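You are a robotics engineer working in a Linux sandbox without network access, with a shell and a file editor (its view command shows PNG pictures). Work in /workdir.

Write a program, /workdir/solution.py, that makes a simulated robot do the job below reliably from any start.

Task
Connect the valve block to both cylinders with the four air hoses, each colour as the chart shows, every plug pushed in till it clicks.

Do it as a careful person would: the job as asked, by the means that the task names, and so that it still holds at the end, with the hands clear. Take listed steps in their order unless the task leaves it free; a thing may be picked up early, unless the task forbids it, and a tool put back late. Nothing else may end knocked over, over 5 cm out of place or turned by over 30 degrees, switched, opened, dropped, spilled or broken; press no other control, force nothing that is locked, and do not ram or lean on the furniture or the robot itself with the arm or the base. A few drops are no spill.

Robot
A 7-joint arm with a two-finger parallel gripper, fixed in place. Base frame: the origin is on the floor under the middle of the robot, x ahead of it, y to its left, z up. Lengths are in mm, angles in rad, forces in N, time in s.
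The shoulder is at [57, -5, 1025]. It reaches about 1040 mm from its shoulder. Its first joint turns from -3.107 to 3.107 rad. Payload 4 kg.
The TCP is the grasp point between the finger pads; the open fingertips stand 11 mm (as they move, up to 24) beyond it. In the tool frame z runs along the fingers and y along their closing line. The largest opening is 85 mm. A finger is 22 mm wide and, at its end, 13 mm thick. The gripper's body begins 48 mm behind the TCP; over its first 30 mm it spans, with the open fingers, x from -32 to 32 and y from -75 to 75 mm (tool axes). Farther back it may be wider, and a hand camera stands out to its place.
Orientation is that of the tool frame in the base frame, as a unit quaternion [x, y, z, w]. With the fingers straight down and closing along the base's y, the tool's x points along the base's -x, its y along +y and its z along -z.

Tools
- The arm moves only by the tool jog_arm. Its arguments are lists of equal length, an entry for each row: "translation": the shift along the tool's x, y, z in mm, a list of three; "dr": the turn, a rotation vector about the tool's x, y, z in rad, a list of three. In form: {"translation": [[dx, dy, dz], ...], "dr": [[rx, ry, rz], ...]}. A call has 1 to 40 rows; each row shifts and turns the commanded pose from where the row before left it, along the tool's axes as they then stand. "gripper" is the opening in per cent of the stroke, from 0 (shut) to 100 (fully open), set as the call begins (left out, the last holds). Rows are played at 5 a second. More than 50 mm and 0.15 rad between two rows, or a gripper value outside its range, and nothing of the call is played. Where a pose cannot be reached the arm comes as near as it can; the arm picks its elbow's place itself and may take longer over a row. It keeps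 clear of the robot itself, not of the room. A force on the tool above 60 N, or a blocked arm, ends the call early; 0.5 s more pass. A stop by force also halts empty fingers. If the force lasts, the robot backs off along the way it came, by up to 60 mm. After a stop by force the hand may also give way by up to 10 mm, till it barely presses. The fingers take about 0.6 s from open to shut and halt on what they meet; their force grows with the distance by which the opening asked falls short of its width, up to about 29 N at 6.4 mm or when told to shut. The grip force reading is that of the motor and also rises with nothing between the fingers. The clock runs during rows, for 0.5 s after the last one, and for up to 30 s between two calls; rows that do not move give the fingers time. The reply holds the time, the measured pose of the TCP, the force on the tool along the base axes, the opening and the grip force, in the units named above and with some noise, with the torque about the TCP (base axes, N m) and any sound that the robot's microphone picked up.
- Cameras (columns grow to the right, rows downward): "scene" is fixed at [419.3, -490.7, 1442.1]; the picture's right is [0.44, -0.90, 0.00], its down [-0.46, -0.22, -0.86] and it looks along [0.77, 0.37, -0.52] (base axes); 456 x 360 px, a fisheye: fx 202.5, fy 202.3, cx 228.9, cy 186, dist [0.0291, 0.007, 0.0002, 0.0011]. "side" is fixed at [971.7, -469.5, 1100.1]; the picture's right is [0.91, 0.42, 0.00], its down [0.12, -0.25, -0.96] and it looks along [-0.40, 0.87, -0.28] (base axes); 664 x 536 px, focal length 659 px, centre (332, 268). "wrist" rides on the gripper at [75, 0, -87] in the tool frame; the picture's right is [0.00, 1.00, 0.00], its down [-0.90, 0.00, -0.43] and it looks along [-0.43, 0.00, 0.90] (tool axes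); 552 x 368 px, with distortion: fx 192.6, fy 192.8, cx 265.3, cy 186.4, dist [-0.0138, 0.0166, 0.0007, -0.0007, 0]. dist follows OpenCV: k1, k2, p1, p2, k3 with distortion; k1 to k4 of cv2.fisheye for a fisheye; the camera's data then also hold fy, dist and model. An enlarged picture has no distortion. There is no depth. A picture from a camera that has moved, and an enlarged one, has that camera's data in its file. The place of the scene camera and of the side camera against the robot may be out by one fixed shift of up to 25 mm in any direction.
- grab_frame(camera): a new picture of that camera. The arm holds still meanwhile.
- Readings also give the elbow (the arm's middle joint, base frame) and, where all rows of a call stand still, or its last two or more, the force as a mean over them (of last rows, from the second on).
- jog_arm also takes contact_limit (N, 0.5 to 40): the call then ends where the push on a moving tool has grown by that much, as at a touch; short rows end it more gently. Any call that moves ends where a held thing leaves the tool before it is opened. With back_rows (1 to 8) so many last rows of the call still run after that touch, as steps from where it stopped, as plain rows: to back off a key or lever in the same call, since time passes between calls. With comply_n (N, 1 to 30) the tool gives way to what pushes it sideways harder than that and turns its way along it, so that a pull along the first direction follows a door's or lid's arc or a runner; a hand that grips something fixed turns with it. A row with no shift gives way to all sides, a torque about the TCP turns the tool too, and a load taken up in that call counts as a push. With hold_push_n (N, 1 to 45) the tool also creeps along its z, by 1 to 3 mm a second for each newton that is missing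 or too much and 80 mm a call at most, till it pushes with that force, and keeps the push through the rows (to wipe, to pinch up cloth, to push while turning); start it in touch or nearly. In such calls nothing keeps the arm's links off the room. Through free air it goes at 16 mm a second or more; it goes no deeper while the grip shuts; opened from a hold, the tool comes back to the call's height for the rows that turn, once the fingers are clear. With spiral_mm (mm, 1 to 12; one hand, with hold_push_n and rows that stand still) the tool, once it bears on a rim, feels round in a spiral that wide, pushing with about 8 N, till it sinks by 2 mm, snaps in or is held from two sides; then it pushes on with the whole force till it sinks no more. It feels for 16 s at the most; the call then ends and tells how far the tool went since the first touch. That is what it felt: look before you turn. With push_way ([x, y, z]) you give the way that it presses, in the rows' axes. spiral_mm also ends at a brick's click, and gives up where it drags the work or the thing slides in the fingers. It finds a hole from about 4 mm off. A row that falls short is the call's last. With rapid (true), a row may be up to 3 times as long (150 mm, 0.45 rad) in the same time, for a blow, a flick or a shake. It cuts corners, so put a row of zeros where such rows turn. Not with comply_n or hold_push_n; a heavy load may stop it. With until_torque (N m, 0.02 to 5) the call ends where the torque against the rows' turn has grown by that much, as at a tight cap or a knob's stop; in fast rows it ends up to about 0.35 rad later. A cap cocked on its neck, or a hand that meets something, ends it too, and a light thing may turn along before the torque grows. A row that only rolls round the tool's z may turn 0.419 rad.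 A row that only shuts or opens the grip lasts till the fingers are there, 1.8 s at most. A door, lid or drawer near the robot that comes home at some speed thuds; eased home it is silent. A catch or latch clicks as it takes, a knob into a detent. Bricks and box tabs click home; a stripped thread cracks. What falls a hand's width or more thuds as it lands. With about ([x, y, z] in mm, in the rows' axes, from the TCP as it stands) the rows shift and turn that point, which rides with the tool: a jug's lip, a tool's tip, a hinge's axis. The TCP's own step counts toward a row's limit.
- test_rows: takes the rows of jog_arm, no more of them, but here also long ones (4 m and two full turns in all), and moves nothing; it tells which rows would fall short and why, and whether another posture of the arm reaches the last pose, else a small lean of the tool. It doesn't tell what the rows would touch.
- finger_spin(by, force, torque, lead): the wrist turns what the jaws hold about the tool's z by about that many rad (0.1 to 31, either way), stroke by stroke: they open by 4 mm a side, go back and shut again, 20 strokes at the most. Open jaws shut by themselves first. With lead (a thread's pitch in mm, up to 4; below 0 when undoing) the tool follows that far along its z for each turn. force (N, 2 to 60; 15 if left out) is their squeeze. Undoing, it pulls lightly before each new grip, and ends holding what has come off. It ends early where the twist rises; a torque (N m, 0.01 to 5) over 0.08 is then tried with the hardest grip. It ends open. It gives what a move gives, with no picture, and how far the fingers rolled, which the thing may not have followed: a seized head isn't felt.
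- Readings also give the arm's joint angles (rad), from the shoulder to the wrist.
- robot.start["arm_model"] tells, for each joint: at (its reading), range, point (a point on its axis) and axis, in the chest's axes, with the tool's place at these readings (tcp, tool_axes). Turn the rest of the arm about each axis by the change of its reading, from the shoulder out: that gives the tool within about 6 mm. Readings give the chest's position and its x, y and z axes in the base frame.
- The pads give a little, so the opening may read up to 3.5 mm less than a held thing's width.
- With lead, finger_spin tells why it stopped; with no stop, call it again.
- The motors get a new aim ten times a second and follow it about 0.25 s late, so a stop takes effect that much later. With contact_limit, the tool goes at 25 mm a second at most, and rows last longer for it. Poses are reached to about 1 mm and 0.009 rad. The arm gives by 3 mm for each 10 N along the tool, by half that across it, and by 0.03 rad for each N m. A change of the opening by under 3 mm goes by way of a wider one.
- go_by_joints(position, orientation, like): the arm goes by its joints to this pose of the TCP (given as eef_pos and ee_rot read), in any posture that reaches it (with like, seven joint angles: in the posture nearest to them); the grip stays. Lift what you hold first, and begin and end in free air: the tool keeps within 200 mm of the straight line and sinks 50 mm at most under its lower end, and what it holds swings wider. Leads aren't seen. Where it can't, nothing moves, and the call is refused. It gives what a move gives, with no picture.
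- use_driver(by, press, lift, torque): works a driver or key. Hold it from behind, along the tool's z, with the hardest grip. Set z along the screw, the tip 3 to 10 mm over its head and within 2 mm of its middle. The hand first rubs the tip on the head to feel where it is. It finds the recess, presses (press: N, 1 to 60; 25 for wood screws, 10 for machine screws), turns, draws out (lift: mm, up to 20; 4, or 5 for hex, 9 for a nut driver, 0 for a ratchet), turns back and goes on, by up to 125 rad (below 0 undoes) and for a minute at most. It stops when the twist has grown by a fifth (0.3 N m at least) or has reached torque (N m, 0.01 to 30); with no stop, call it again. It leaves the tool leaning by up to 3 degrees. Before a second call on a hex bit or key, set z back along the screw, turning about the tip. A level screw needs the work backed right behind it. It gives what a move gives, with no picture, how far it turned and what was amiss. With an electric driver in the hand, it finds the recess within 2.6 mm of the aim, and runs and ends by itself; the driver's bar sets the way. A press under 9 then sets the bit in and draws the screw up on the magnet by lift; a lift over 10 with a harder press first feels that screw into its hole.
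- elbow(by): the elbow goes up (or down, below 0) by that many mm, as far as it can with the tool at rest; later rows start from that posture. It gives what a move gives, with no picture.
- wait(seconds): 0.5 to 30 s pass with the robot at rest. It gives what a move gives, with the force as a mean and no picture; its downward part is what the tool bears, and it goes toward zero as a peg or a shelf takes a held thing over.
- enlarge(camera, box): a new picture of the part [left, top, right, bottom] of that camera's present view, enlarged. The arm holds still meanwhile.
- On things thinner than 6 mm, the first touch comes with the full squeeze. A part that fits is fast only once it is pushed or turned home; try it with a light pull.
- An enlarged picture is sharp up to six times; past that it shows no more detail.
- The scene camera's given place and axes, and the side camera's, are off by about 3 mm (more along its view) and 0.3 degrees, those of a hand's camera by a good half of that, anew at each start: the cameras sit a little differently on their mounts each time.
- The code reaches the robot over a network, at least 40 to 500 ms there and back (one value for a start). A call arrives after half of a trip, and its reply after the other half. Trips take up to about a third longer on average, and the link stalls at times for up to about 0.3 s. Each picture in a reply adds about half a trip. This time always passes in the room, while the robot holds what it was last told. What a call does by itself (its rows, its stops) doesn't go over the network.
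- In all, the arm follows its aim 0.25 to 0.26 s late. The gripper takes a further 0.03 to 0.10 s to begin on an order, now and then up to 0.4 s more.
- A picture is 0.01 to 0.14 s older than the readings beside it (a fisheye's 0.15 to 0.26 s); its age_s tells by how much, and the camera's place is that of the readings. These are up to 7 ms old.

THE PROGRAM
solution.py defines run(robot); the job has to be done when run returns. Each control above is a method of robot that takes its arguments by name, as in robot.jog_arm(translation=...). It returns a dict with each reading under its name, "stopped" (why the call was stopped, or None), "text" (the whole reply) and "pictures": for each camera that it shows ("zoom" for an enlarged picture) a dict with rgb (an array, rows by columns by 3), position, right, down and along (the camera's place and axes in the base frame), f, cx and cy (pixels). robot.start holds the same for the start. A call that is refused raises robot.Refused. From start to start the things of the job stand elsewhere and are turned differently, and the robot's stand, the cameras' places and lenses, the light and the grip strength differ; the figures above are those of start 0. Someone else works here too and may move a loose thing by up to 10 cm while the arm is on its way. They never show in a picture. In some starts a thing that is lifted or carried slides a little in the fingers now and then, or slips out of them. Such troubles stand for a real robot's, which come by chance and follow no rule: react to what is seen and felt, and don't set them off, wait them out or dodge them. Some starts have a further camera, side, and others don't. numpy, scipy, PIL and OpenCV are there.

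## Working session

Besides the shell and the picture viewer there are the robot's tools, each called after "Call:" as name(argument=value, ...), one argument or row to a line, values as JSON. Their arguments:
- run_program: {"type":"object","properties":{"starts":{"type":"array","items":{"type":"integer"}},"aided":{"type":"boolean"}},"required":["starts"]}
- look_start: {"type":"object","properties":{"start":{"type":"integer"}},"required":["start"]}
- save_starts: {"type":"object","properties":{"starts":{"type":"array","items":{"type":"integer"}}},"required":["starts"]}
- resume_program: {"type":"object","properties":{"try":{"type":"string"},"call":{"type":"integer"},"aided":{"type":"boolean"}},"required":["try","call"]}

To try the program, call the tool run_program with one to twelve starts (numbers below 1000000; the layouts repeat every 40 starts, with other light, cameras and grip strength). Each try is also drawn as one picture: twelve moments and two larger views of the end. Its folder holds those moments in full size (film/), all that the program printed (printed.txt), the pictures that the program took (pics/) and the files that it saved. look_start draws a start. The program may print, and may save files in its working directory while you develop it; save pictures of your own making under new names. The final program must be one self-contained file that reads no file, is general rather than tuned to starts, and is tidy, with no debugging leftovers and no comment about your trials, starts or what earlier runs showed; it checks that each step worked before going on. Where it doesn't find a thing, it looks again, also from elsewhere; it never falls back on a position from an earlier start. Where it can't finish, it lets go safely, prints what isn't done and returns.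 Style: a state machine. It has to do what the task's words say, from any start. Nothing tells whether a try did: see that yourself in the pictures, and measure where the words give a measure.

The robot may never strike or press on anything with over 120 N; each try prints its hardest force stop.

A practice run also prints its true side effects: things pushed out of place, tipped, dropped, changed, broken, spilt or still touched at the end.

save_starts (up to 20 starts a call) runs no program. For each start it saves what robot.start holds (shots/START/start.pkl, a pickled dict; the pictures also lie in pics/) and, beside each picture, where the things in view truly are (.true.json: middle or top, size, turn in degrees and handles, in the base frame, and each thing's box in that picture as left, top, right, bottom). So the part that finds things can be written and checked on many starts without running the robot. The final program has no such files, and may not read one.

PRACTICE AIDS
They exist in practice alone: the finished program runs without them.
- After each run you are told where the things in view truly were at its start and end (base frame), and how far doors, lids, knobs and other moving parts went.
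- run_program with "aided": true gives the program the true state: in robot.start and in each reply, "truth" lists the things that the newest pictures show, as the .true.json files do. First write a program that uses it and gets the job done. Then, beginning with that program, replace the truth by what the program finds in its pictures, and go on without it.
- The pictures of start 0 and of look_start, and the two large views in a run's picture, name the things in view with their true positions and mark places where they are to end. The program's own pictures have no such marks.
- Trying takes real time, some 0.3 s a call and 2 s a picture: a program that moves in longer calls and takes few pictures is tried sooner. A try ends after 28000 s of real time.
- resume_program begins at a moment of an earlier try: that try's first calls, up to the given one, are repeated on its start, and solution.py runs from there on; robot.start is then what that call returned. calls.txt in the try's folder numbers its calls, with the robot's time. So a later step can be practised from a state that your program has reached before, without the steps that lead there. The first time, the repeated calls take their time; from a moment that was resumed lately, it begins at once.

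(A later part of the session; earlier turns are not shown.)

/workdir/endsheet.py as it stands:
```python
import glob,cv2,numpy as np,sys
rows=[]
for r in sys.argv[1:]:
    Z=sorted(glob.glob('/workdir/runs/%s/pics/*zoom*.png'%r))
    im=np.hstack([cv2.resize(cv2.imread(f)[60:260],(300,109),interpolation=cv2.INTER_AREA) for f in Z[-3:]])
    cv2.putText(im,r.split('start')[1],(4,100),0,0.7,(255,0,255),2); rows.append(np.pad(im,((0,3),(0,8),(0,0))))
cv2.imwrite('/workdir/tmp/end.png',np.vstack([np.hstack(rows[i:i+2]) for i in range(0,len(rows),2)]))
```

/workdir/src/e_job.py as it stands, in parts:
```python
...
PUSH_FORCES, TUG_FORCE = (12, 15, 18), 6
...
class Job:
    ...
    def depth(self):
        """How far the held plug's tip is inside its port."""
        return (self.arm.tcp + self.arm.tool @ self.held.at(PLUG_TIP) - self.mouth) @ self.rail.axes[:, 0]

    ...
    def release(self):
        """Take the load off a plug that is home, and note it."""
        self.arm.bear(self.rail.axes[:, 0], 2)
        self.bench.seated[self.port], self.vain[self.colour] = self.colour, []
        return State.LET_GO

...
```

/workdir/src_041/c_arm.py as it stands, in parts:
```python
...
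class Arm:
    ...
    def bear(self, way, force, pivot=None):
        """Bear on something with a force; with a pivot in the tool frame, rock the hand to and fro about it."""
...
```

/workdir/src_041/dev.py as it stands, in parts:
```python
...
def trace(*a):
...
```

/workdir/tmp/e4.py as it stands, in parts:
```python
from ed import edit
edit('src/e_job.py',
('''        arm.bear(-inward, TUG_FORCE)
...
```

```bash
cd /workdir; cp tmp/final_042.py solution.py; md5sum solution.py; python3 ls.py 044
```

```text
0cd6fb4a5a17cafa16335e951af173c9  solution.py
# 044_start146 t 811 9 tries
   t481 b7 [-126.4 -176.8 10.8] h-55 s-8 m0.12 g21/7 c1.60 !SHIFT P([-127.6 -223.7 23.8] -55 l0.00) !stop
runs/044_start147 refused P([-143.2 272.6 1100.0] 127 l0.00) it found no way there; nothing moved
# 044_start147 t 888 9 tries
   t194 r1 [-40.2 -411.6 7.5] h-168 s0 m0.10 g21/7 c1.60 .touch !SHIFT P([-69.8 -439.2 24.0] -168 l0.00)
# 044_start175 t 907 10 tries
   t54 y0 [-28.3 188.6 7.9] h173 s-1 m0.11 g29/15 c0.77 !SHIFT P([-88.7 187.4 24.0] -7 l0.00)
   t431 g6 [-122.6 -295.5 5.8] h-58 s0 m0.11 g29/15 c0.00 l0.10 C !MISS 1.20 [-1.3 0.0 2.2] held [0.8 0.7 17.8] [-99.1 -0.8 13.1] 0.17 ok13.0
   t496 b3 [-123.9 402.7 7.3] h-176 s-1 m0.23 g14/4 c1.85 .touch !SHIFT P([-73.3 385.1 23.9] -175 l0.00)
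# 044_start181 t 943 12 tries
   t43 y4 [-10.8 336.9 9.5] h174 s-2 m0.10 g18/4 c2.05 .touch !SHIFT P([6.6 392.9 25.2] -3 l0.00)
   t203 r1 [-66.1 -218.2 6.6] h-177 s1 m0.10 g29/15 c0.70 !SHIFT P([-106.4 -219.8 25.4] -357 l0.00)
   t318 r2 [-130.1 23.9 7.4] h-28 s-1 m0.43 g18/4 c2.95 .touch !SHIFT P([-207.9 172.7 25.0] -56 l0.00)
   t362 r2 [-133.2 23.2 8.2] h-17 s0 m0.32 g14/4 c3.85 .touch !SHIFT P([-181.6 11.7 29.4] -23 l0.00) !stop
```

```bash
cd /workdir; grep -n -A7 "^== PUSH" runs/044_start147/log.txt | cut -c1-260 | grep -v "^--" | head -80; python3 - <<'E'
import glob,cv2,numpy as np
Z=sorted(glob.glob('/workdir/runs/044_start147/pics/*zoom*.png'))
ims=[np.hstack([cv2.imread(f)[90:230] for f in Z[k:k+3 or None]]) for k in (-6,-3)]
cv2.imwrite('/workdir/tmp/z.png',np.vstack(ims))
E
```

```text
103:== PUSH yellow 4
104-  126 move P([-20.3 -21.0 58.9] -360 l0.09) {'contact_limit': 10} err[-1.5 -2.8 0.5] F[-3.2 0.3 -0.7] gap 14.9 q3 0.4 q7 -2.81 rot[-0 -9 -0] M[-3 10 0]
105-depth 7.15
106-  129 move P([-20.3 -21.0 58.9] -360 l0.09) {'hold_push_n': 12} err[3.3 1.9 0.4] F[-12.1 -0.9 4.5] gap 14.9 q3 0.4 q7 -2.81 rot[0 -8 0] M[1 9 -2] | heard: snap
107-pull 13.70 -12.09 True
108-== RELEASE yellow 4
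109-  132 move P([-16.6 -22.0 59.3] -360 l0.08) {'hold_push_n': 2} err[-0.1 -0.1 -0.2] F[-3.1 -0.0 -0.9] gap 14.9 q3 0.4 q7 -2.81 rot[0 -9 0] M[3 8 0]
110-== LET_GO yellow 4
147:== PUSH yellow 0
148-  184 move P([-24.6 219.0 60.5] -0 l0.08) {'contact_limit': 10} err[-1.4 -1.2 -0.9] F[-3.8 -0.9 0.8] gap 15.0 q3 -0.7 q7 2.22 rot[0 -7 0] M[-1 2 0]
149-depth 7.15
150-  187 move P([-24.6 219.0 60.5] -0 l0.08) {'hold_push_n': 12} err[3.7 3.6 -1.9] F[-10.7 -1.3 0.5] gap 15.0 q3 -0.7 q7 2.24 rot[-0 -7 1] M[-6 10 -5] | heard: snap
151-pull 14.05 -10.75 True
152-== RELEASE yellow 0
153-  189 move P([-19.4 218.9 58.6] 0 l0.07) {'hold_push_n': 2} err[0.0 -0.1 -0.2] F[-2.9 0.5 -2.9] gap 15.0 q3 -0.7 q7 2.24 rot[0 -8 1] M[3 16 0]
154-== LET_GO yellow 0
246:== PUSH red 1
247-  286 move P([-20.2 163.0 60.7] 0 l0.02) {'contact_limit': 10} err[-0.4 -0.4 0.5] F[-3.7 -0.4 0.9] gap 14.8 q3 -0.5 q7 2.50 rot[-0 3 0] M[-1 5 -1]
248-depth 8.48
249-  290 move P([-20.2 163.0 60.7] 0 l0.02) {'hold_push_n': 12} err[3.3 3.6 -0.1] F[-12.1 -1.1 2.8] gap 14.8 q3 -0.5 q7 2.51 rot[-0 4 0] M[-5 11 -2]
250-  294 move P([-15.3 163.2 60.6] 0 l0.04) {'hold_push_n': 15} err[1.7 1.7 -1.4] F[-14.9 -3.4 1.7] gap 14.8 q3 -0.5 q7 2.51 rot[-1 4 -0] M[-5 18 -2] | heard: snap
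251-pull 16.15 -14.85 True
252-== RELEASE red 1
253-  296 move P([-12.9 163.2 59.2] -0 l0.04) {'hold_push_n': 2} err[-0.1 -0.3 -0.2] F[-3.1 0.3 -3.2] gap 14.8 q3 -0.5 q7 2.50 rot[-0 2 -0] M[6 14 1]
290:== PUSH red 2
291-  349 move P([-22.1 69.7 60.5] -0 l0.08) {'contact_limit': 10} err[-1.9 -1.4 -1.1] F[-4.1 -0.3 1.4] gap 15.0 q3 -0.7 q7 2.44 rot[-0 -7 -0] M[-1 -2 -4]
292-depth 5.88
293-  352 move P([-22.1 69.7 60.5] -0 l0.08) {'hold_push_n': 12} err[5.0 5.4 -2.1] F[-10.0 -1.2 2.0] gap 15.0 q3 -0.7 q7 2.45 rot[0 -7 0] M[-1 6 0] | heard: snap
294-pull 15.45 -9.97 True
295-== RELEASE red 2
296-  355 move P([-14.7 69.9 58.4] 0 l0.07) {'hold_push_n': 2} err[0.0 -0.1 -0.1] F[-3.1 -0.4 -1.5] gap 15.0 q3 -0.7 q7 2.45 rot[0 -7 -0] M[-1 6 -2]
297-== LET_GO red 2
341:== PUSH green 5
342-  416 move P([-21.1 -68.4 56.6] -360 l0.04) {'contact_limit': 10} err[-1.3 -0.9 0.1] F[-4.0 0.7 3.0] gap 14.8 q3 0.4 q7 -2.75 rot[-0 -4 0] M[1 -3 0]
343-depth 7.93
344-  420 move P([-21.1 -68.4 56.6] -360 l0.04) {'hold_push_n': 12} err[2.8 2.8 0.1] F[-9.0 0.5 5.8] gap 14.8 q3 0.4 q7 -2.75 rot[0 -3 0] M[-1 1 5] | heard: snap
345-pull 13.32 -8.98 True
346-== RELEASE green 5
347-  422 move P([-17.2 -68.4 56.8] -360 l0.03) {'hold_push_n': 2} err[0.0 0.1 -0.2] F[-2.5 -0.1 3.1] gap 14.8 q3 0.4 q7 -2.75 rot[-0 -4 0] M[-1 -2 -2]
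348-== LET_GO green 5
388:== PUSH green 6
389-  489 move P([-23.0 -161.9 57.2] -0 l0.10) {'contact_limit': 10} err[-2.5 -1.5 1.7] F[-5.5 1.2 1.8] gap 15.1 q3 -0.8 q7 2.80 rot[0 -10 0] M[1 6 2]
390-depth 7.39
391-  492 move P([-23.0 -161.9 57.2] -0 l0.10) {'hold_push_n': 12} err[1.1 1.8 1.8] F[-8.1 1.1 3.3] gap 15.1 q3 -0.8 q7 2.81 rot[-0 -10 1] M[1 7 0] | heard: snap
392-pull 12.31 -8.13 True
393-== RELEASE green 6
394-  494 move P([-20.9 -161.4 59.0] 0 l0.10) {'hold_push_n': 2} err[0.0 -0.2 -0.2] F[-2.5 1.7 0.4] gap 15.1 q3 -0.8 q7 2.81 rot[0 -11 1] M[4 6 2]
395-== LET_GO green 6
440:== PUSH blue 3
441-  564 move P([-21.0 24.3 59.6] 0 l0.01) {'contact_limit': 10} err[-1.2 -1.6 -0.5] F[-2.9 -2.0 -0.5] gap 14.8 q3 -0.3 q7 2.82 rot[0 -1 0] M[-4 6 -1]
442-depth 7.47
443-  567 move P([-21.0 24.3 59.6] 0 l0.01) {'hold_push_n': 12} err[3.7 3.7 -0.5] F[-9.8 -2.1 2.2] gap 14.8 q3 -0.3 q7 2.82 rot[-0 -0 -0] M[-2 8 -2] | heard: snap
444-pull 14.52 -9.76 True
445-== RELEASE blue 3
446-  570 move P([-15.7 24.2 59.1] -0 l0.00) {'hold_push_n': 2} err[-0.1 -0.1 -0.2] F[-2.6 -2.2 -1.0] gap 14.8 q3 -0.3 q7 2.82 rot[-0 -1 -0] M[-4 11 -4]
447-== LET_GO blue 3
485:== PUSH blue 7
486-  618 move P([-23.7 -215.0 56.2] -0 l0.10) {'contact_limit': 10} err[-0.5 -2.8 1.7] F[-3.5 -2.3 2.4] gap 15.1 q3 -0.8 q7 2.90 rot[-0 -9 -0] M[-4 -1 -14]
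487-depth 7.41
488-  621 move P([-23.7 -215.0 56.2] -0 l0.10) {'hold_push_n': 12} err[1.4 -0.7 1.3] F[-12.2 -1.9 5.0] gap 15.1 q3 -0.8 q7 2.90 rot[-1 -9 -1] M[-6 11 -5]
489-  625 move P([-23.1 -216.5 57.5] -0 l0.09) {'hold_push_n': 15} err[3.9 3.5 0.1] F[-14.3 -1.1 5.4] gap 15.1 q3 -0.8 q7 2.92 rot[0 -8 -0] M[1 14 0] | heard: snap
490-pull 15.29 -14.28 True
491-== RELEASE blue 7
492-  627 move P([-17.9 -216.8 57.6] -0 l0.08) {'hold_push_n': 2} err[-0.3 -0.1 -0.2] F[-2.8 -2.9 1.4] gap 15.1 q3 -0.8 q7 2.91 rot[-0 -9 -1] M[-3 6 -3]
```

View /workdir/tmp/z.png

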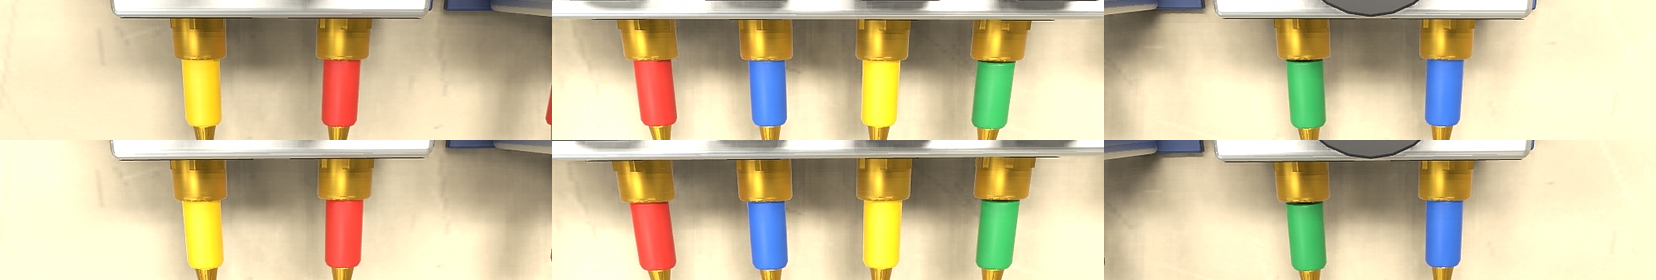

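```bash
cd /workdir; python3 - <<'E'
p='src/e_job.py'; s=open(p).read()
old='''        """Take the load off a plug that is home, and note it."""
        self.arm.bear(self.rail.axes[:, 0], 2)
'''
new='''        """Press a plug that has latched against its stop, take the load off it, and note it."""
        for force in (PUSH_FORCES[0], 2):
            self.arm.bear(self.rail.axes[:, 0], force)
            trace("home", self.depth(), self.arm.force @ self.rail.axes[:, 0])  #DEV
'''
assert old in s
open(p,'w').write(s.replace(old,new))
E
./build.sh
```

```text
(no output)
```

Call:
run_program(
  starts=[146,147,181,175,35,49],
  aided=false,
)

```text
start 146: the program ran to its end; ended at 607 s after 280 calls; force stops 0; side effects: none; picture: runs/045_start146/film.png
truly, at the start (base frame, mm): red air hose middle [625.0, 274.0, 743.0]; red plug middle [533.0, 178.0, 747.0], turned -13.0 degrees; red plug middle [581.0, 166.0, 747.0], turned -13.0 degrees; blue air hose middle [115.0, 727.0, 743.0]; blue plug middle [-3.0, 673.0, 747.0], turned -55.0 degrees; blue plug middle [25.0, 632.0, 747.0], turned -55.0 degrees; yellow air hose middle [184.0, 587.0, 743.0]; yellow plug middle [107.0, 492.0, 747.0], turned -42.0 degrees; yellow plug middle [144.0, 459.0, 747.0], turned -42.0 degrees; green air hose middle [827.0, 219.0, 743.0]; green plug middle [708.0, 166.0, 747.0], turned -55.0 degrees; green plug middle [736.0, 125.0, 747.0], turned -55.0 degrees
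truly, at the end (base frame, mm): red air hose middle [208.0, 459.0, 762.0]; red plug middle [347.0, 487.0, 780.0], turned 135.0 degrees; red plug middle [281.0, 553.0, 780.0], turned 135.0 degrees; blue air hose middle [383.0, 292.0, 764.0]; blue plug middle [550.0, 284.0, 780.0], turned 135.0 degrees; blue plug middle [379.0, 455.0, 780.0], turned 135.0 degrees; yellow air hose middle [254.0, 425.0, 759.0]; yellow plug middle [412.0, 422.0, 780.0], turned 134.0 degrees; yellow plug middle [241.0, 592.0, 780.0], turned 135.0 degrees; green air hose middle [388.0, 270.0, 758.0]; green plug middle [510.0, 324.0, 780.0], turned 135.0 degrees; green plug middle [445.0, 390.0, 780.0], turned 135.0 degrees; hose chart middle [668.0, 566.0, 873.0], turned -47.0 degrees
All four hoses are connected as the chart shows.
[2, 3, 2, 2]

start 147: the program ran to its end; ended at 647 s after 315 calls; force stops 0; side effects: none; picture: runs/045_start147/film.png
truly, at the start (base frame, mm): red air hose middle [748.0, 206.0, 744.0]; red plug middle [661.0, 113.0, 748.0], turned -31.0 degrees; red plug middle [698.0, 84.0, 747.0], turned -33.0 degrees; blue air hose middle [55.0, 741.0, 743.0]; blue plug middle [-10.0, 628.0, 747.0], turned -19.0 degrees; blue plug middle [38.0, 612.0, 747.0], turned -19.0 degrees; yellow air hose middle [288.0, 682.0, 743.0]; yellow plug middle [197.0, 614.0, 747.0], turned -66.0 degrees; yellow plug middle [217.0, 568.0, 747.0], turned -66.0 degrees; green air hose middle [645.0, 120.0, 743.0]; green plug middle [519.0, 85.0, 747.0], turned -64.0 degrees; green plug middle [541.0, 40.0, 747.0], turned -64.0 degrees
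truly, at the end (base frame, mm): red air hose middle [259.0, 398.0, 760.0]; red plug middle [382.0, 452.0, 780.0], turned 135.0 degrees; red plug middle [316.0, 518.0, 780.0], turned 135.0 degrees; blue air hose middle [419.0, 256.0, 763.0]; blue plug middle [585.0, 249.0, 780.0], turned 135.0 degrees; blue plug middle [415.0, 419.0, 780.0], turned 135.0 degrees; yellow air hose middle [296.0, 387.0, 759.0]; yellow plug middle [447.0, 387.0, 780.0], turned 135.0 degrees; yellow plug middle [277.0, 557.0, 780.0], turned 135.0 degrees; green air hose middle [423.0, 235.0, 758.0]; green plug middle [546.0, 289.0, 780.0], turned 135.0 degrees; green plug middle [480.0, 354.0, 780.0], turned 135.0 degrees
All four hoses are connected as the chart shows.
[2, 3, 2, 2]

start 181: the program ran to its end; ended at 809 s after 406 calls; force stops 0; side effects: none; picture: runs/045_start181/film.png
truly, at the start (base frame, mm): red air hose middle [699.0, 228.0, 743.0]; red plug middle [574.0, 238.0, 747.0], turned -42.0 degrees; red plug middle [611.0, 204.0, 747.0], turned -42.0 degrees; blue air hose middle [225.0, 594.0, 743.0]; blue plug middle [115.0, 524.0, 747.0], turned -46.0 degrees; blue plug middle [150.0, 488.0, 747.0], turned -46.0 degrees; yellow air hose middle [370.0, 697.0, 744.0]; yellow plug middle [256.0, 635.0, 748.0], turned -50.0 degrees; yellow plug middle [287.0, 597.0, 747.0], turned -51.0 degrees; green air hose middle [882.0, 140.0, 743.0]; green plug middle [768.0, 76.0, 747.0], turned -50.0 degrees; green plug middle [801.0, 38.0, 747.0], turned -50.0 degrees; hose chart middle [665.0, 633.0, 873.0], turned -51.0 degrees
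truly, at the end (base frame, mm): red air hose middle [311.0, 449.0, 762.0]; red plug middle [453.0, 452.0, 780.0], turned 135.0 degrees; red plug middle [387.0, 517.0, 780.0], turned 136.0 degrees; blue air hose middle [490.0, 256.0, 764.0]; blue plug middle [656.0, 249.0, 780.0], turned 135.0 degrees; blue plug middle [486.0, 419.0, 780.0], turned 135.0 degrees; yellow air hose middle [354.0, 394.0, 758.0]; yellow plug middle [518.0, 387.0, 780.0], turned 134.0 degrees; yellow plug middle [348.0, 557.0, 780.0], turned 136.0 degrees; green air hose middle [497.0, 241.0, 759.0]; green plug middle [551.0, 354.0, 780.0], turned 135.0 degrees; green plug middle [616.0, 289.0, 780.0], turned 135.0 degrees; hose chart middle [665.0, 633.0, 873.0], turned -51.0 degrees
All four hoses are connected as the chart shows.
[3, 7, 2, 2]

start 175: the program ran to its end; ended at 706 s after 337 calls; force stops 0; side effects: none; picture: runs/045_start175/film.png
truly, at the start (base frame, mm): red air hose middle [452.0, -282.0, 743.0]; red plug middle [331.0, -226.0, 747.0], turned -91.0 degrees; red plug middle [330.0, -275.0, 747.0], turned -91.0 degrees; blue air hose middle [494.0, 422.0, 743.0]; blue plug middle [364.0, 432.0, 747.0], turned -83.0 degrees; blue plug middle [369.0, 382.0, 747.0], turned -83.0 degrees; yellow air hose middle [529.0, 273.0, 744.0]; yellow plug middle [471.0, 218.0, 747.0], turned -96.0 degrees; yellow plug middle [465.0, 169.0, 747.0], turned -97.0 degrees; green air hose middle [556.0, -452.0, 743.0]; green plug middle [436.0, -402.0, 747.0], turned -102.0 degrees; green plug middle [426.0, -451.0, 747.0], turned -102.0 degrees
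truly, at the end (base frame, mm): red air hose middle [368.0, 118.0, 760.0]; red plug middle [490.0, 49.0, 780.0], turned 90.0 degrees; red plug middle [490.0, 142.0, 780.0], turned 90.0 degrees; blue air hose middle [377.0, -116.0, 763.0]; blue plug middle [490.0, -238.0, 780.0], turned 90.0 degrees; blue plug middle [490.0, 3.0, 780.0], turned 90.0 degrees; yellow air hose middle [399.0, 51.0, 761.0]; yellow plug middle [490.0, -43.0, 780.0], turned 89.0 degrees; yellow plug middle [490.0, 198.0, 780.0], turned 90.0 degrees; green air hose middle [365.0, -134.0, 758.0]; green plug middle [490.0, -182.0, 780.0], turned 90.0 degrees; green plug middle [490.0, -89.0, 780.0], turned 90.0 degrees; hose chart middle [708.0, -6.0, 873.0], turned -97.0 degrees
All four hoses are connected as the chart shows.
[3, 4, 2, 2]

start 35: the program ran to its end; ended at 706 s after 292 calls; force stops 0; side effects: none; picture: runs/045_start35/film.png
truly, at the start (base frame, mm): red air hose middle [538.0, -374.0, 743.0]; red plug middle [435.0, -292.0, 747.0], turned -113.0 degrees; red plug middle [415.0, -338.0, 747.0], turned -113.0 degrees; blue air hose middle [509.0, 350.0, 743.0]; blue plug middle [393.0, 410.0, 747.0], turned -107.0 degrees; blue plug middle [379.0, 362.0, 747.0], turned -107.0 degrees; yellow air hose middle [480.0, 204.0, 743.0]; yellow plug middle [356.0, 185.0, 747.0], turned -78.0 degrees; yellow plug middle [366.0, 136.0, 747.0], turned -78.0 degrees; green air hose middle [446.0, -539.0, 743.0]; green plug middle [359.0, -442.0, 747.0], turned -127.0 degrees; green plug middle [329.0, -481.0, 747.0], turned -127.0 degrees; hose chart middle [743.0, -80.0, 873.0], turned -82.0 degrees
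truly, at the end (base frame, mm): red air hose middle [365.0, 55.0, 761.0]; red plug middle [490.0, -1.0, 780.0], turned 90.0 degrees; red plug middle [490.0, 92.0, 780.0], turned 90.0 degrees; blue air hose middle [377.0, -164.0, 764.0]; blue plug middle [490.0, -288.0, 780.0], turned 89.0 degrees; blue plug middle [490.0, -47.0, 780.0], turned 90.0 degrees; yellow air hose middle [379.0, 23.0, 759.0]; yellow plug middle [490.0, -93.0, 780.0], turned 89.0 degrees; yellow plug middle [489.0, 148.0, 780.0], turned 91.0 degrees; green air hose middle [372.0, -180.0, 758.0]; green plug middle [490.0, -139.0, 780.0], turned 90.0 degrees; green plug middle [490.0, -232.0, 780.0], turned 89.0 degrees; hose chart middle [743.0, -80.0, 873.0], turned -82.0 degrees
All four hoses are connected as the chart shows.
[2, 2, 2, 2]

start 49: the program ran to its end; ended at 661 s after 299 calls; force stops 0; side effects: none; picture: runs/045_start49/film.png
truly, at the start (base frame, mm): red air hose middle [415.0, -318.0, 743.0]; red plug middle [296.0, -288.0, 747.0], turned -53.0 degrees; red plug middle [326.0, -327.0, 747.0], turned -53.0 degrees; blue air hose middle [574.0, 414.0, 743.0]; blue plug middle [444.0, 412.0, 747.0], turned -78.0 degrees; blue plug middle [454.0, 363.0, 747.0], turned -78.0 degrees; yellow air hose middle [471.0, 211.0, 743.0]; yellow plug middle [393.0, 160.0, 747.0], turned -90.0 degrees; yellow plug middle [393.0, 111.0, 747.0], turned -90.0 degrees; green air hose middle [407.0, -483.0, 743.0]; green plug middle [278.0, -465.0, 747.0], turned -87.0 degrees; green plug middle [280.0, -515.0, 747.0], turned -87.0 degrees; hose chart middle [711.0, -52.0, 873.0], turned -76.0 degrees
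truly, at the end (base frame, mm): red air hose middle [333.0, 91.0, 762.0]; red plug middle [440.0, -1.0, 780.0], turned 90.0 degrees; red plug middle [440.0, 92.0, 780.0], turned 90.0 degrees; blue air hose middle [327.0, -166.0, 765.0]; blue plug middle [440.0, -288.0, 780.0], turned 90.0 degrees; blue plug middle [440.0, -47.0, 780.0], turned 90.0 degrees; yellow air hose middle [339.0, 8.0, 761.0]; yellow plug middle [440.0, -93.0, 780.0], turned 89.0 degrees; yellow plug middle [440.0, 148.0, 780.0], turned 90.0 degrees; green air hose middle [315.0, -182.0, 759.0]; green plug middle [440.0, -232.0, 780.0], turned 90.0 degrees; green plug middle [440.0, -139.0, 780.0], turned 90.0 degrees; hose chart middle [711.0, -52.0, 873.0], turned -76.0 degrees
All four hoses are connected as the chart shows.
[3, 2, 2, 2]
```

```bash
cd /workdir; cp tmp/final_042.py solution.py; python3 ls.py 045; for d in runs/045_*; do echo $d; grep -E "^(pull|home)" $d/log.txt | awk '{printf "%s %.1f/%.0f%s", $1=="pull"?"|":"", $2, -$3, " "} END{print ""}'; grep "^seat" $d/log.txt | sed 's/.*(\[//' | awk '{printf "%s ",$1} END{print ""}'; done; python3 endsheet.py 045_start146 045_start147 045_start181 045_start175 045_start35 045_start49
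```

```text
# 045_start146 t 607 9 tries
   t226 r2 [-124.8 -13.3 8.6] h-37 s-3 m0.10 g17/7 c1.69 .touch !SHIFT P([-99.8 -55.2 25.0] -37 l0.00) !stop
runs/045_start147 refused P([-143.2 272.6 1100.0] 127 l0.00) it found no way there; nothing moved
# 045_start147 t 647 9 tries
   t197 r1 [-39.0 -415.0 7.8] h-168 s0 m0.10 g21/7 c1.60 !SHIFT P([-69.9 -442.0 22.7] -168 l0.00) !stop
# 045_start175 t 706 11 tries
   t52 y0 [-28.0 189.2 7.7] h173 s-1 m0.11 g29/15 c0.79 !SHIFT P([-93.0 187.8 24.8] -7 l0.00) !stop
   t287 r2 [-124.9 -29.7 5.9] h-44 s0 m0.12 g17/4 c2.48 .touch !SHIFT P([-211.1 58.9 24.1] -66 l0.00)
   t330 r2 [-126.1 -34.4 6.8] h-47 s0 m0.12 g18/7 c1.65 !SHIFT P([-125.2 -79.2 25.2] -47 l0.00)
# 045_start181 t 809 14 tries
   t45 y4 [-11.8 338.0 9.3] h175 s-2 m0.10 g18/4 c2.05 .touch !SHIFT P([5.7 393.7 24.1] -4 l0.00)
   t209 r1 [-66.4 -217.0 7.3] h-177 s1 m0.10 g29/15 c0.70 !SHIFT P([-107.7 -216.9 26.4] -357 l0.00)
   t321 r2 [-128.1 23.5 8.8] h-25 s1 m0.38 g17/4 c2.79 .touch !SHIFT P([-199.8 147.9 24.8] -80 l0.00)
   t365 r2 [-132.9 23.7 8.8] h-18 s0 m0.32 g18/4 c2.95 !SHIFT P([-216.0 163.4 25.7] -62 l0.00)
   t404 r2 [-134.3 22.5 8.2] h-15 s1 m0.31 g18/4 c2.76 .touch !SHIFT P([-207.9 139.2 24.4] -80 l0.00)
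   t445 r2 [-139.2 21.0 7.4] h-16 s1 m0.30 g24/15 c2.70 l0.11 .touch !SHIFT P([-159.7 -0.4 29.5] -16 l0.11) !stop
# 045_start35 t 706 8 tries
# 045_start49 t 661 9 tries
   t40 y4 [-49.3 231.7 8.2] h-180 s-1 m0.10 g29/15 c0.70 !SHIFT P([-90.1 231.7 24.1] 0 l0.00) !stop
runs/045_start146
| 15.9/15  15.9/12  15.9/3 | 16.1/13  16.1/12  16.0/3 | 15.3/13  15.3/12  15.3/3 | 15.6/12  15.7/12  15.7/3 | 15.3/13  15.3/12  15.3/3 | 14.9/12  14.9/12  14.8/3 | 16.3/15  16.3/12  16.3/3 | 13.9/12  13.9/12  13.9/3 
-18.8 -18.8 -19.3 -18.8 -18.8 -18.8 -18.8 -18.8 
runs/045_start147
| 14.5/8  14.5/12  14.6/3 | 14.4/13  14.4/12  14.5/3 | 15.4/12  15.5/12  15.5/3 | 14.4/11  14.4/12  14.4/3 | 14.6/10  14.6/12  14.6/3 | 14.7/11  14.7/12  14.7/3 | 14.3/10  14.3/12  14.3/3 | 14.6/13  14.6/12  14.6/3 
-19.3 -19.8 -19.3 -19.3 -19.3 -18.8 -18.3 -18.8 
runs/045_start175
| 15.1/10  15.1/12  15.1/3 | 15.5/12  15.5/12  15.5/3 | 14.8/11  14.9/12  14.8/3 | 15.2/14  15.2/12  15.2/4 | 14.1/8  14.1/12  14.1/3 | 13.5/13  13.5/12  13.5/3 | 14.7/12  14.7/12  14.7/4 | 13.5/10  13.6/12  13.6/3 
-18.8 -18.8 -19.8 -19.8 -19.3 -19.3 -19.3 -19.8 
runs/045_start181
| 15.1/11  15.1/12  15.1/3 | 14.8/13  14.8/12  14.8/3 | 16.0/13  15.8/12  15.9/3 | 15.1/12  15.1/12  15.0/3 | 14.9/12  14.8/12  14.9/3 | 14.9/11  14.9/12  14.9/3 | 15.0/12  15.0/12  15.0/3 | 14.4/12  14.4/12  14.4/3 
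-18.8 -18.8 -19.3 -19.3 -18.8 -18.8 -18.8 -19.3 
runs/045_start35
| 14.1/11  14.2/12  14.1/3 | 14.1/12  14.1/12  14.1/3 | 15.0/10  15.0/12  14.9/3 | 14.6/12  14.6/12  14.6/3 | 13.7/9  13.7/12  13.6/3 | 13.0/18  12.9/12  12.8/3 | 15.2/12  15.1/12  15.2/3 | 14.2/10  14.2/11  14.2/3 
-20.8 -19.8 -19.8 -19.8 -19.3 -19.3 -18.8 -18.8 
runs/045_start49
| 16.6/13  16.6/12  16.6/3 | 15.1/11  15.1/12  15.1/3 | 14.8/12  14.8/12  14.8/4 | 14.5/11  14.5/12  14.6/3 | 13.9/11  13.9/12  13.9/3 | 12.7/9  13.1/11  12.9/3 | 14.9/12  14.8/12  14.8/3 | 13.8/10  13.8/12  13.8/3 
-18.8 -18.8 -19.3 -19.3 -19.3 -18.8 -18.8 -19.3 
```

View /workdir/tmp/end.png

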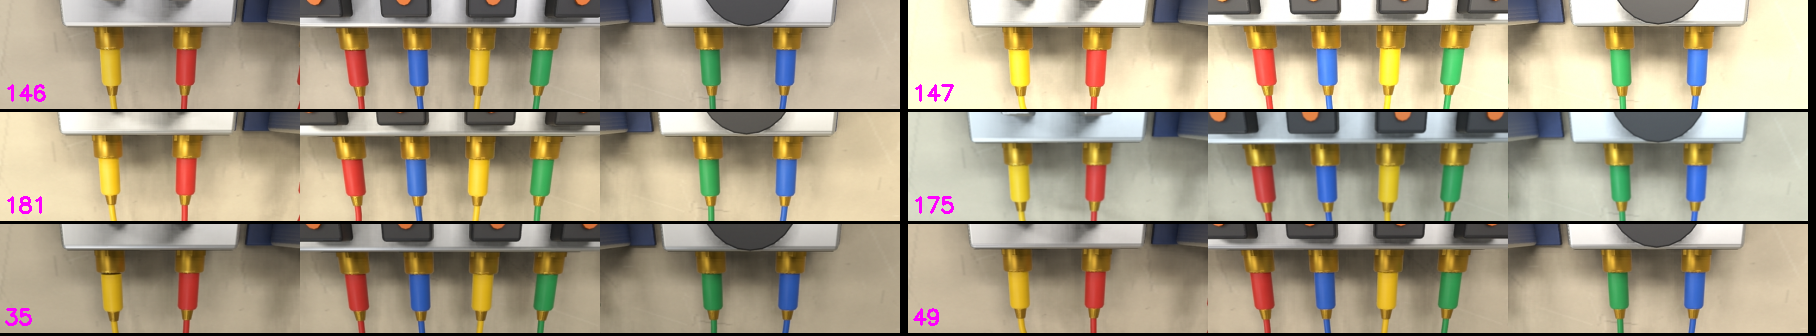

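```bash
cd /workdir; cp src_042/e_job.py src/e_job.py; diff -r src src_042; cat pv.py | head -30; awk '/^== CHOOSE/{n++} n>=6 && n<=11' runs/045_start181/log.txt | grep -vE "^way|^cuts" | cut -c1-210 | head -120
```

```text
import sys
from devlib import *; load(globals())
# pv.py regex cols w run...
ims=[];L=[]
for r in sys.argv[4:]:
    for k,p in pics('runs/'+r).items():
        if re.search(sys.argv[1],k): ims.append(p.rgb); L.append(r.split('start')[1]+' '+k)
w=int(sys.argv[3]); view(ims,int(sys.argv[2]),w,w*2//3,L); print(len(ims))
== CHOOSE red 1
  322 move P([-14.7 162.7 200.0] 0 l0.00)  err[1.3 0.6 3.8] F[-0.3 -0.1 -0.2] gap 85.2 q3 -0.5 q7 2.71 
  324 move P([-40.0 -66.0 280.0] -46 l0.00)  err[1.1 -1.9 -1.1] F[0.7 0.4 -0.4] gap 85.2 q3 -0.4 q7 2.36 
  331 jump P([-40.0 -66.0 280.0] -180 l0.00)  err[0.1 -0.0 -0.3] F[0.4 -0.1 0.1] gap 85.2 q3 0.0 q7 0.17 
  333 move P([-40.0 -66.0 280.0] -180 l0.00) {'gripper': 100} err[0.1 -0.0 -0.4] F[-0.3 0.1 -0.2] gap 85.2 q3 0.0 q7 0.17 
pic 031_over
seen (red([-131.2 24.1 7.5] h-23 s0 m0.47) green([-49.4 -469.3 7.5] h172 s0 m0.10) green([-46.9 -420.3 7.5] h172 s0 m0.14) blue([-192.6 358.9 7.5] h180 s0 m0.16) blue([-192.1 311.1 7.5] h-173 s0 m0.16))
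== EXAMINE red 2
  338 move P([-121.9 20.2 105.0] -23 l0.00)  err[-0.5 1.3 1.5] F[0.2 0.1 -0.7] gap 85.2 q3 -0.6 q7 2.33 
pic 032_plug
fit red([-127.2 22.9 7.5] h-23 s0 m0.40) red([-128.1 23.5 8.8] h-25 s1 m0.38)
grasp P([-178.7 167.8 23.8] -80 l0.00) 16.56 4.50 False 2.79
== GRASP red 2
  340 move P([-121.9 20.2 160.0] -23 l0.00)  err[-1.2 1.8 0.5] F[-1.1 0.3 -0.8] gap 85.2 q3 -0.7 q7 2.37 
  342 move P([-178.7 167.8 160.0] -80 l0.00) {'gripper': np.float64(19.48477266108505)} err[-0.5 0.7 0.4] F[0.7 -0.1 0.3] gap 17.4 q3 -0.4 q7 1.20 
  343 move P([-178.7 167.8 73.8] -80 l0.00)  err[0.0 1.3 -0.2] F[-0.2 0.2 -0.3] gap 17.4 q3 -0.4 q7 1.13 
  344 move P([-178.7 167.8 45.8] -80 l0.00)  err[0.7 0.1 -0.6] F[0.2 -0.0 -1.0] gap 17.4 q3 -0.3 q7 1.11 
  345 move P([-179.3 168.2 46.4] -80 l0.00)  err[1.6 0.1 -0.3] F[0.3 -0.1 -0.5] gap 17.4 q3 -0.3 q7 1.11 
  347 move P([-179.9 168.8 46.1] -80 l0.00)  err[1.0 -0.1 -0.2] F[-0.1 0.2 0.0] gap 17.4 q3 -0.3 q7 1.11 
  348 move P([-179.9 168.8 31.1] -80 l0.00) {'contact_limit': 4} err[0.8 -0.8 -0.0] F[0.3 -0.1 -0.1] gap 17.4 q3 -0.3 q7 1.09 
  350 move P([-179.9 168.8 24.1] -80 l0.00) {'contact_limit': 3} err[0.8 -0.6 0.2] F[0.5 -0.1 0.7] gap 17.4 q3 -0.3 q7 1.09 stopped in row 5: the force on the tool changed by as much as was asked; the commanded
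  351 move P([-179.8 167.9 24.8] -80 l0.00)  err[0.1 0.0 -0.5] F[0.1 -0.7 0.5] gap 17.4 q3 -0.3 q7 1.09 
  352 move P([-179.8 167.9 24.8] -80 l0.00) {'gripper': 0.0} err[0.1 0.0 -0.5] F[-0.0 0.2 -0.1] gap 3.6 q3 -0.3 q7 1.09 
== SHIFT red 2
shift P([-199.8 147.9 24.8] -80 l0.00)
  358 move P([-199.8 147.9 53.0] -80 l0.00) {'contact_limit': 6} err[0.6 -0.7 -0.3] F[-1.3 0.4 -0.5] gap 3.6 q3 -0.4 q7 1.12 
  361 move P([-199.8 147.9 24.8] -80 l0.00) {'contact_limit': 3} err[0.5 -0.9 -0.6] F[-0.1 -0.6 0.4] gap 3.6 q3 -0.3 q7 1.09 
== LET_GO red 2
  362 move P([-199.8 147.9 24.8] -80 l0.00) {'gripper': 18.823529411764707} err[0.5 -0.9 -0.6] F[0.0 0.2 0.0] gap 15.3 q3 -0.3 q7 1.09 
  364 move P([-199.8 147.9 69.8] -80 l0.00)  err[0.4 0.3 0.8] F[0.4 0.1 0.7] gap 15.3 q3 -0.4 q7 1.13 
  365 move P([-199.8 147.9 69.8] -80 l0.00) {'gripper': 100.0} err[0.2 -0.2 0.2] F[0.0 -0.0 -0.1] gap 85.3 q3 -0.4 q7 1.13 
== CHOOSE red 2
  366 move P([-199.8 147.9 200.0] -80 l0.00)  err[-0.1 -2.0 -0.9] F[0.2 -0.4 0.6] gap 85.3 q3 -0.5 q7 1.24 
  368 move P([-40.0 22.9 280.0] -97 l0.00)  err[1.0 -0.7 0.5] F[0.6 0.2 0.5] gap 85.3 q3 -0.4 q7 1.33 
  373 jump P([-40.0 22.9 280.0] -180 l0.00)  err[-0.3 0.2 -0.2] F[-0.3 0.7 -0.9] gap 85.3 q3 -0.0 q7 0.01 
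  374 move P([-40.0 22.9 280.0] -180 l0.00) {'gripper': 100} err[-0.2 -0.0 -0.3] F[-0.0 -0.1 -0.2] gap 85.3 q3 -0.0 q7 0.01 
pic 033_over
seen (red([-135.9 23.9 7.5] h-15 s0 m0.44) green([-49.4 -469.3 7.5] h172 s0 m0.10) green([-46.9 -420.3 7.5] h172 s0 m0.14) blue([-191.5 359.1 7.5] h180 s0 m0.14) blue([-191.4 310.4 7.5] h-173 s0 m0.18))
== EXAMINE red 2
  380 move P([-126.2 21.3 105.0] -15 l0.00)  err[-0.0 -0.1 -1.0] F[0.1 -0.1 -0.9] gap 85.3 q3 -0.7 q7 2.44 
pic 034_plug
fit red([-130.1 22.8 7.5] h-15 s0 m0.21) red([-132.9 23.7 8.8] h-18 s0 m0.32)
grasp P([-195.9 185.4 23.8] -62 l0.00) 18.50 4.50 False 2.95
== GRASP red 2
  381 move P([-126.2 21.3 160.0] -15 l0.00)  err[0.5 -0.3 -1.0] F[-1.2 -0.9 -0.1] gap 85.3 q3 -0.7 q7 2.50 
  383 move P([-195.9 185.4 160.0] -62 l0.00) {'gripper': np.float64(21.764705882352942)} err[-1.6 -0.6 -1.0] F[0.2 -0.2 0.8] gap 18.2 q3 -0.5 q7 1.41 
  384 move P([-195.9 185.4 73.8] -62 l0.00)  err[-1.1 1.1 -2.1] F[-0.1 -1.4 -0.4] gap 18.2 q3 -0.4 q7 1.33 
  385 move P([-195.9 185.4 45.8] -62 l0.00)  err[-1.3 1.5 -1.9] F[-0.0 0.1 -0.4] gap 18.2 q3 -0.4 q7 1.30 
  386 move P([-196.0 183.4 47.7] -62 l0.00)  err[-1.1 1.2 -1.5] F[0.2 0.1 0.1] gap 18.2 q3 -0.4 q7 1.31 
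  388 move P([-196.0 183.4 32.7] -62 l0.00) {'contact_limit': 4} err[-0.6 0.1 -1.6] F[-0.4 -0.4 -0.3] gap 18.2 q3 -0.4 q7 1.29 
  389 move P([-196.0 183.4 25.7] -62 l0.00) {'contact_limit': 3} err[-0.3 0.1 -1.2] F[0.2 -0.6 0.0] gap 18.2 q3 -0.4 q7 1.31 
  391 move P([-196.0 183.4 25.7] -62 l0.00) {'gripper': 0.0} err[-0.3 0.1 -1.2] F[0.0 0.0 0.2] gap 3.6 q3 -0.4 q7 1.31 
== SHIFT red 2
shift P([-216.0 163.4 25.7] -62 l0.00)
  397 move P([-216.0 163.4 53.0] -62 l0.00) {'contact_limit': 6} err[-0.2 0.8 -1.5] F[-0.5 -0.1 -0.6] gap 3.6 q3 -0.4 q7 1.33 
  400 move P([-216.0 163.4 25.7] -62 l0.00) {'contact_limit': 3} err[-0.6 0.5 -1.2] F[0.3 0.7 -0.1] gap 3.6 q3 -0.4 q7 1.30 
== LET_GO red 2
  401 move P([-216.0 163.4 25.7] -62 l0.00) {'gripper': 18.823529411764707} err[-0.6 0.5 -1.1] F[0.1 0.2 -0.2] gap 15.7 q3 -0.4 q7 1.30 
  402 move P([-216.0 163.4 70.7] -62 l0.00)  err[-0.4 1.0 -0.8] F[0.6 -0.0 0.2] gap 15.7 q3 -0.4 q7 1.35 
  404 move P([-216.0 163.4 70.7] -62 l0.00) {'gripper': 100.0} err[-0.4 0.9 -1.0] F[0.0 -0.0 -0.1] gap 85.0 q3 -0.4 q7 1.35 
== CHOOSE red 2
  405 move P([-216.0 163.4 200.0] -62 l0.00)  err[-0.2 2.4 -1.2] F[0.6 -0.0 0.3] gap 85.0 q3 -0.6 q7 1.48 
  407 move P([-40.0 22.8 280.0] -82 l0.00)  err[-0.8 0.5 -1.7] F[-0.1 -0.4 -0.9] gap 85.0 q3 -0.4 q7 1.57 
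  412 jump P([-40.0 22.8 280.0] -180 l0.00)  err[-0.1 -0.0 -0.5] F[0.7 -0.3 0.1] gap 85.0 q3 -0.0 q7 0.01 
  413 move P([-40.0 22.8 280.0] -180 l0.00) {'gripper': 100} err[-0.0 -0.0 -0.5] F[0.1 0.0 -0.1] gap 85.0 q3 -0.0 q7 0.01 
pic 035_over
seen (red([-137.0 23.9 7.5] h-15 s0 m0.41) green([-49.4 -469.3 7.5] h172 s0 m0.10) green([-46.9 -420.3 7.5] h172 s0 m0.14) blue([-191.9 311.1 7.5] h-173 s0 m0.17) blue([-192.1 358.1 7.5] h180 s0 m0.17))
== EXAMINE red 2
  419 move P([-127.4 21.3 105.0] -15 l0.00)  err[-1.2 -0.3 -0.6] F[0.5 -0.2 -0.9] gap 85.0 q3 -0.6 q7 2.44 
pic 036_plug
fit red([-134.3 21.3 7.5] h-8 s0 m0.17) red([-134.3 22.5 8.2] h-15 s1 m0.31)
grasp P([-188.0 159.8 23.8] -80 l0.00) 18.23 4.50 False 2.76
== GRASP red 2
  421 move P([-127.4 21.3 160.0] -15 l0.00)  err[-2.0 0.8 -0.4] F[-0.9 -0.1 0.1] gap 85.0 q3 -0.7 q7 2.49 
  423 move P([-188.0 159.8 160.0] -80 l0.00) {'gripper': np.float64(21.442361022490275)} err[-0.9 1.1 -0.5] F[0.4 0.6 0.4] gap 17.8 q3 -0.4 q7 1.20 
  424 move P([-188.0 159.8 73.8] -80 l0.00)  err[-0.1 0.8 0.9] F[-0.1 0.2 0.8] gap 17.9 q3 -0.3 q7 1.15 
  425 move P([-188.0 159.8 45.8] -80 l0.00)  err[-0.1 0.6 0.6] F[0.1 -0.3 -0.4] gap 18.1 q3 -0.3 q7 1.12 
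  427 move P([-188.4 159.4 45.2] -80 l0.00)  err[-0.1 1.0 0.0] F[-0.0 0.1 -0.2] gap 18.1 q3 -0.3 q7 1.12 
  428 move P([-188.4 159.4 30.2] -80 l0.00) {'contact_limit': 4} err[-0.8 1.0 -1.3] F[0.8 0.2 -0.6] gap 18.1 q3 -0.3 q7 1.11 
  430 move P([-188.4 159.4 23.2] -80 l0.00) {'contact_limit': 3} err[0.4 0.2 0.6] F[-0.5 0.2 1.5] gap 17.7 q3 -0.3 q7 1.10 stopped in row 5: the force on the tool changed by as much as was asked; the commanded 
  430 move P([-187.9 159.2 24.4] -80 l0.00)  err[0.0 0.0 -0.5] F[-0.1 0.1 0.5] gap 17.9 q3 -0.3 q7 1.10 
  432 move P([-187.9 159.2 24.4] -80 l0.00) {'gripper': 0.0} err[0.0 -0.1 0.7] F[-0.3 -0.1 0.0] gap 3.6 q3 -0.3 q7 1.10 
== SHIFT red 2
shift P([-207.9 139.2 24.4] -80 l0.00)
  438 move P([-207.9 139.2 53.0] -80 l0.00) {'contact_limit': 6} err[0.9 0.6 0.1] F[0.1 0.4 -0.8] gap 3.6 q3 -0.3 q7 1.14 
  441 move P([-207.9 139.2 24.4] -80 l0.00) {'contact_limit': 3} err[0.2 0.3 -0.4] F[-0.8 -0.4 -0.6] gap 3.6 q3 -0.3 q7 1.11 
== LET_GO red 2
  442 move P([-207.9 139.2 24.4] -80 l0.00) {'gripper': 18.823529411764707} err[0.4 1.0 0.1] F[-0.2 0.1 -0.1] gap 15.5 q3 -0.3 q7 1.11 
  444 move P([-207.9 139.2 69.4] -80 l0.00)  err[-0.8 -0.5 -0.7] F[-0.4 -0.3 0.1] gap 15.5 q3 -0.4 q7 1.15 
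  445 move P([-207.9 139.2 69.4] -80 l0.00) {'gripper': 100.0} err[-0.7 -0.5 -0.9] F[-0.1 0.1 0.2] gap 84.7 q3 -0.4 q7 1.15 
== CHOOSE red 2
  446 move P([-207.9 139.2 200.0] -80 l0.00)  err[-1.2 -0.2 2.0] F[0.2 -0.6 0.8] gap 84.7 q3 -0.5 q7 1.26 
  450 move P([-40.0 21.3 280.0] -180 l0.00) {'gripper': 100} err[1.1 0.4 0.6] F[0.1 -0.4 0.3] gap 84.7 q3 -0.0 q7 0.02 
pic 037_over
seen (red([-141.6 22.4 7.5] h-15 s0 m0.27) green([-49.4 -469.3 7.5] h172 s0 m0.10) green([-46.9 -420.3 7.5] h172 s0 m0.14) blue([-191.7 310.7 7.5] h-173 s0 m0.16) blue([-191.9 357.9 7.5] h180 s0 m0.17))
== EXAMINE red 2
  456 move P([-132.0 19.8 105.0] -15 l0.00)  err[1.0 -0.4 0.7] F[0.3 0.2 -0.8] gap 84.7 q3 -0.6 q7 2.46 
pic 038_plug
fit red([-134.3 18.6 7.5] h-8 s0 m0.17) red([-139.2 21.0 7.4] h-16 s1 m0.30)
grasp P([-141.7 19.1 25.3] -16 l0.11) 24.00 15.00 False 2.70
== GRASP red 2
  458 move P([-141.7 19.1 105.0] -16 l0.11) {'gripper': np.float64(28.235294117647058)} err[1.7 -0.1 1.2] F[-0.0 -1.0 0.3] gap 24.1 q3 -0.6 q7 2.36 
  459 move P([-141.7 19.1 75.3] -16 l0.11)  err[1.4 0.2 0.6] F[0.1 -0.5 -0.7] gap 24.1 q3 -0.5 q7 2.31 
  460 move P([-141.7 19.1 47.3] -16 l0.11)  err[0.4 -0.1 1.2] F[0.4 0.2 -0.8] gap 24.1 q3 -0.5 q7 2.26 
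  461 move P([-141.9 19.5 46.1] -16 l0.11)  err[0.8 -0.6 0.7] F[0.1 -0.1 0.2] gap 24.1 q3 -0.5 q7 2.26 
  462 move P([-141.9 20.1 46.6] -16 l0.11)  err[0.4 -0.3 0.3] F[0.1 0.0 -0.1] gap 24.1 q3 -0.5 q7 2.26 
  464 move P([-141.9 20.1 31.6] -16 l0.11) {'contact_limit': 4} err[1.6 0.6 0.3] F[0.4 0.4 -0.1] gap 24.1 q3 -0.5 q7 2.24 
  465 move P([-141.9 20.1 24.6] -16 l0.11) {'contact_limit': 3} err[1.9 1.2 4.4] F[0.9 -0.8 1.4] gap 24.1 q3 -0.5 q7 2.23 stopped in row 4: the force on the tool changed by as much as was asked; the commanded p
  466 move P([-139.7 19.6 29.5] -16 l0.11)  err[0.1 0.0 -0.5] F[0.8 -0.4 0.3] gap 24.1 q3 -0.5 q7 2.23 
  467 move P([-139.7 19.6 29.5] -16 l0.11) {'gripper': 0.0} err[-0.3 -0.3 -0.3] F[-0.1 0.4 0.6] gap 14.9 q3 -0.5 q7 2.23 
== SHIFT red 2
shift P([-159.7 -0.4 29.5] -16 l0.11)
  473 move P([-159.7 -0.4 53.0] -16 l0.11) {'contact_limit': 6} err[-0.5 -1.2 -1.0] F[-0.6 0.1 0.0] gap 14.9 q3 -0.5 q7 2.28 
  476 move P([-159.7 -0.4 29.5] -16 l0.11) {'contact_limit': 3} err[-1.0 -1.5 -0.2] F[-0.2 -0.8 1.4] gap 14.9 q3 -0.5 q7 2.24 stopped in row 8: the force on the tool changed by as much as was asked; the command
== LET_GO red 2
  477 move P([-161.5 -0.7 29.3] -16 l0.11) {'gripper': 30.470588235294116} err[0.0 0.0 -1.2] F[0.0 -0.1 0.0] gap 25.6 q3 -0.5 q7 2.23 
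  478 move P([-161.5 -0.7 74.3] -16 l0.11)  err[0.2 0.0 0.8] F[0.3 -0.6 -0.4] gap 25.6 q3 -0.6 q7 2.31 
  480 move P([-161.5 -0.7 74.3] -16 l0.11) {'gripper': 100.0} err[0.3 0.1 0.6] F[0.1 -0.2 0.0] gap 85.3 q3 -0.6 q7 2.31 
== CHOOSE red 2
  481 move P([-161.5 -0.7 200.0] -16 l0.11)  err[0.9 -0.1 -0.1] F[0.5 -1.1 -0.9] gap 85.3 q3 -0.8 q7 2.50 
```

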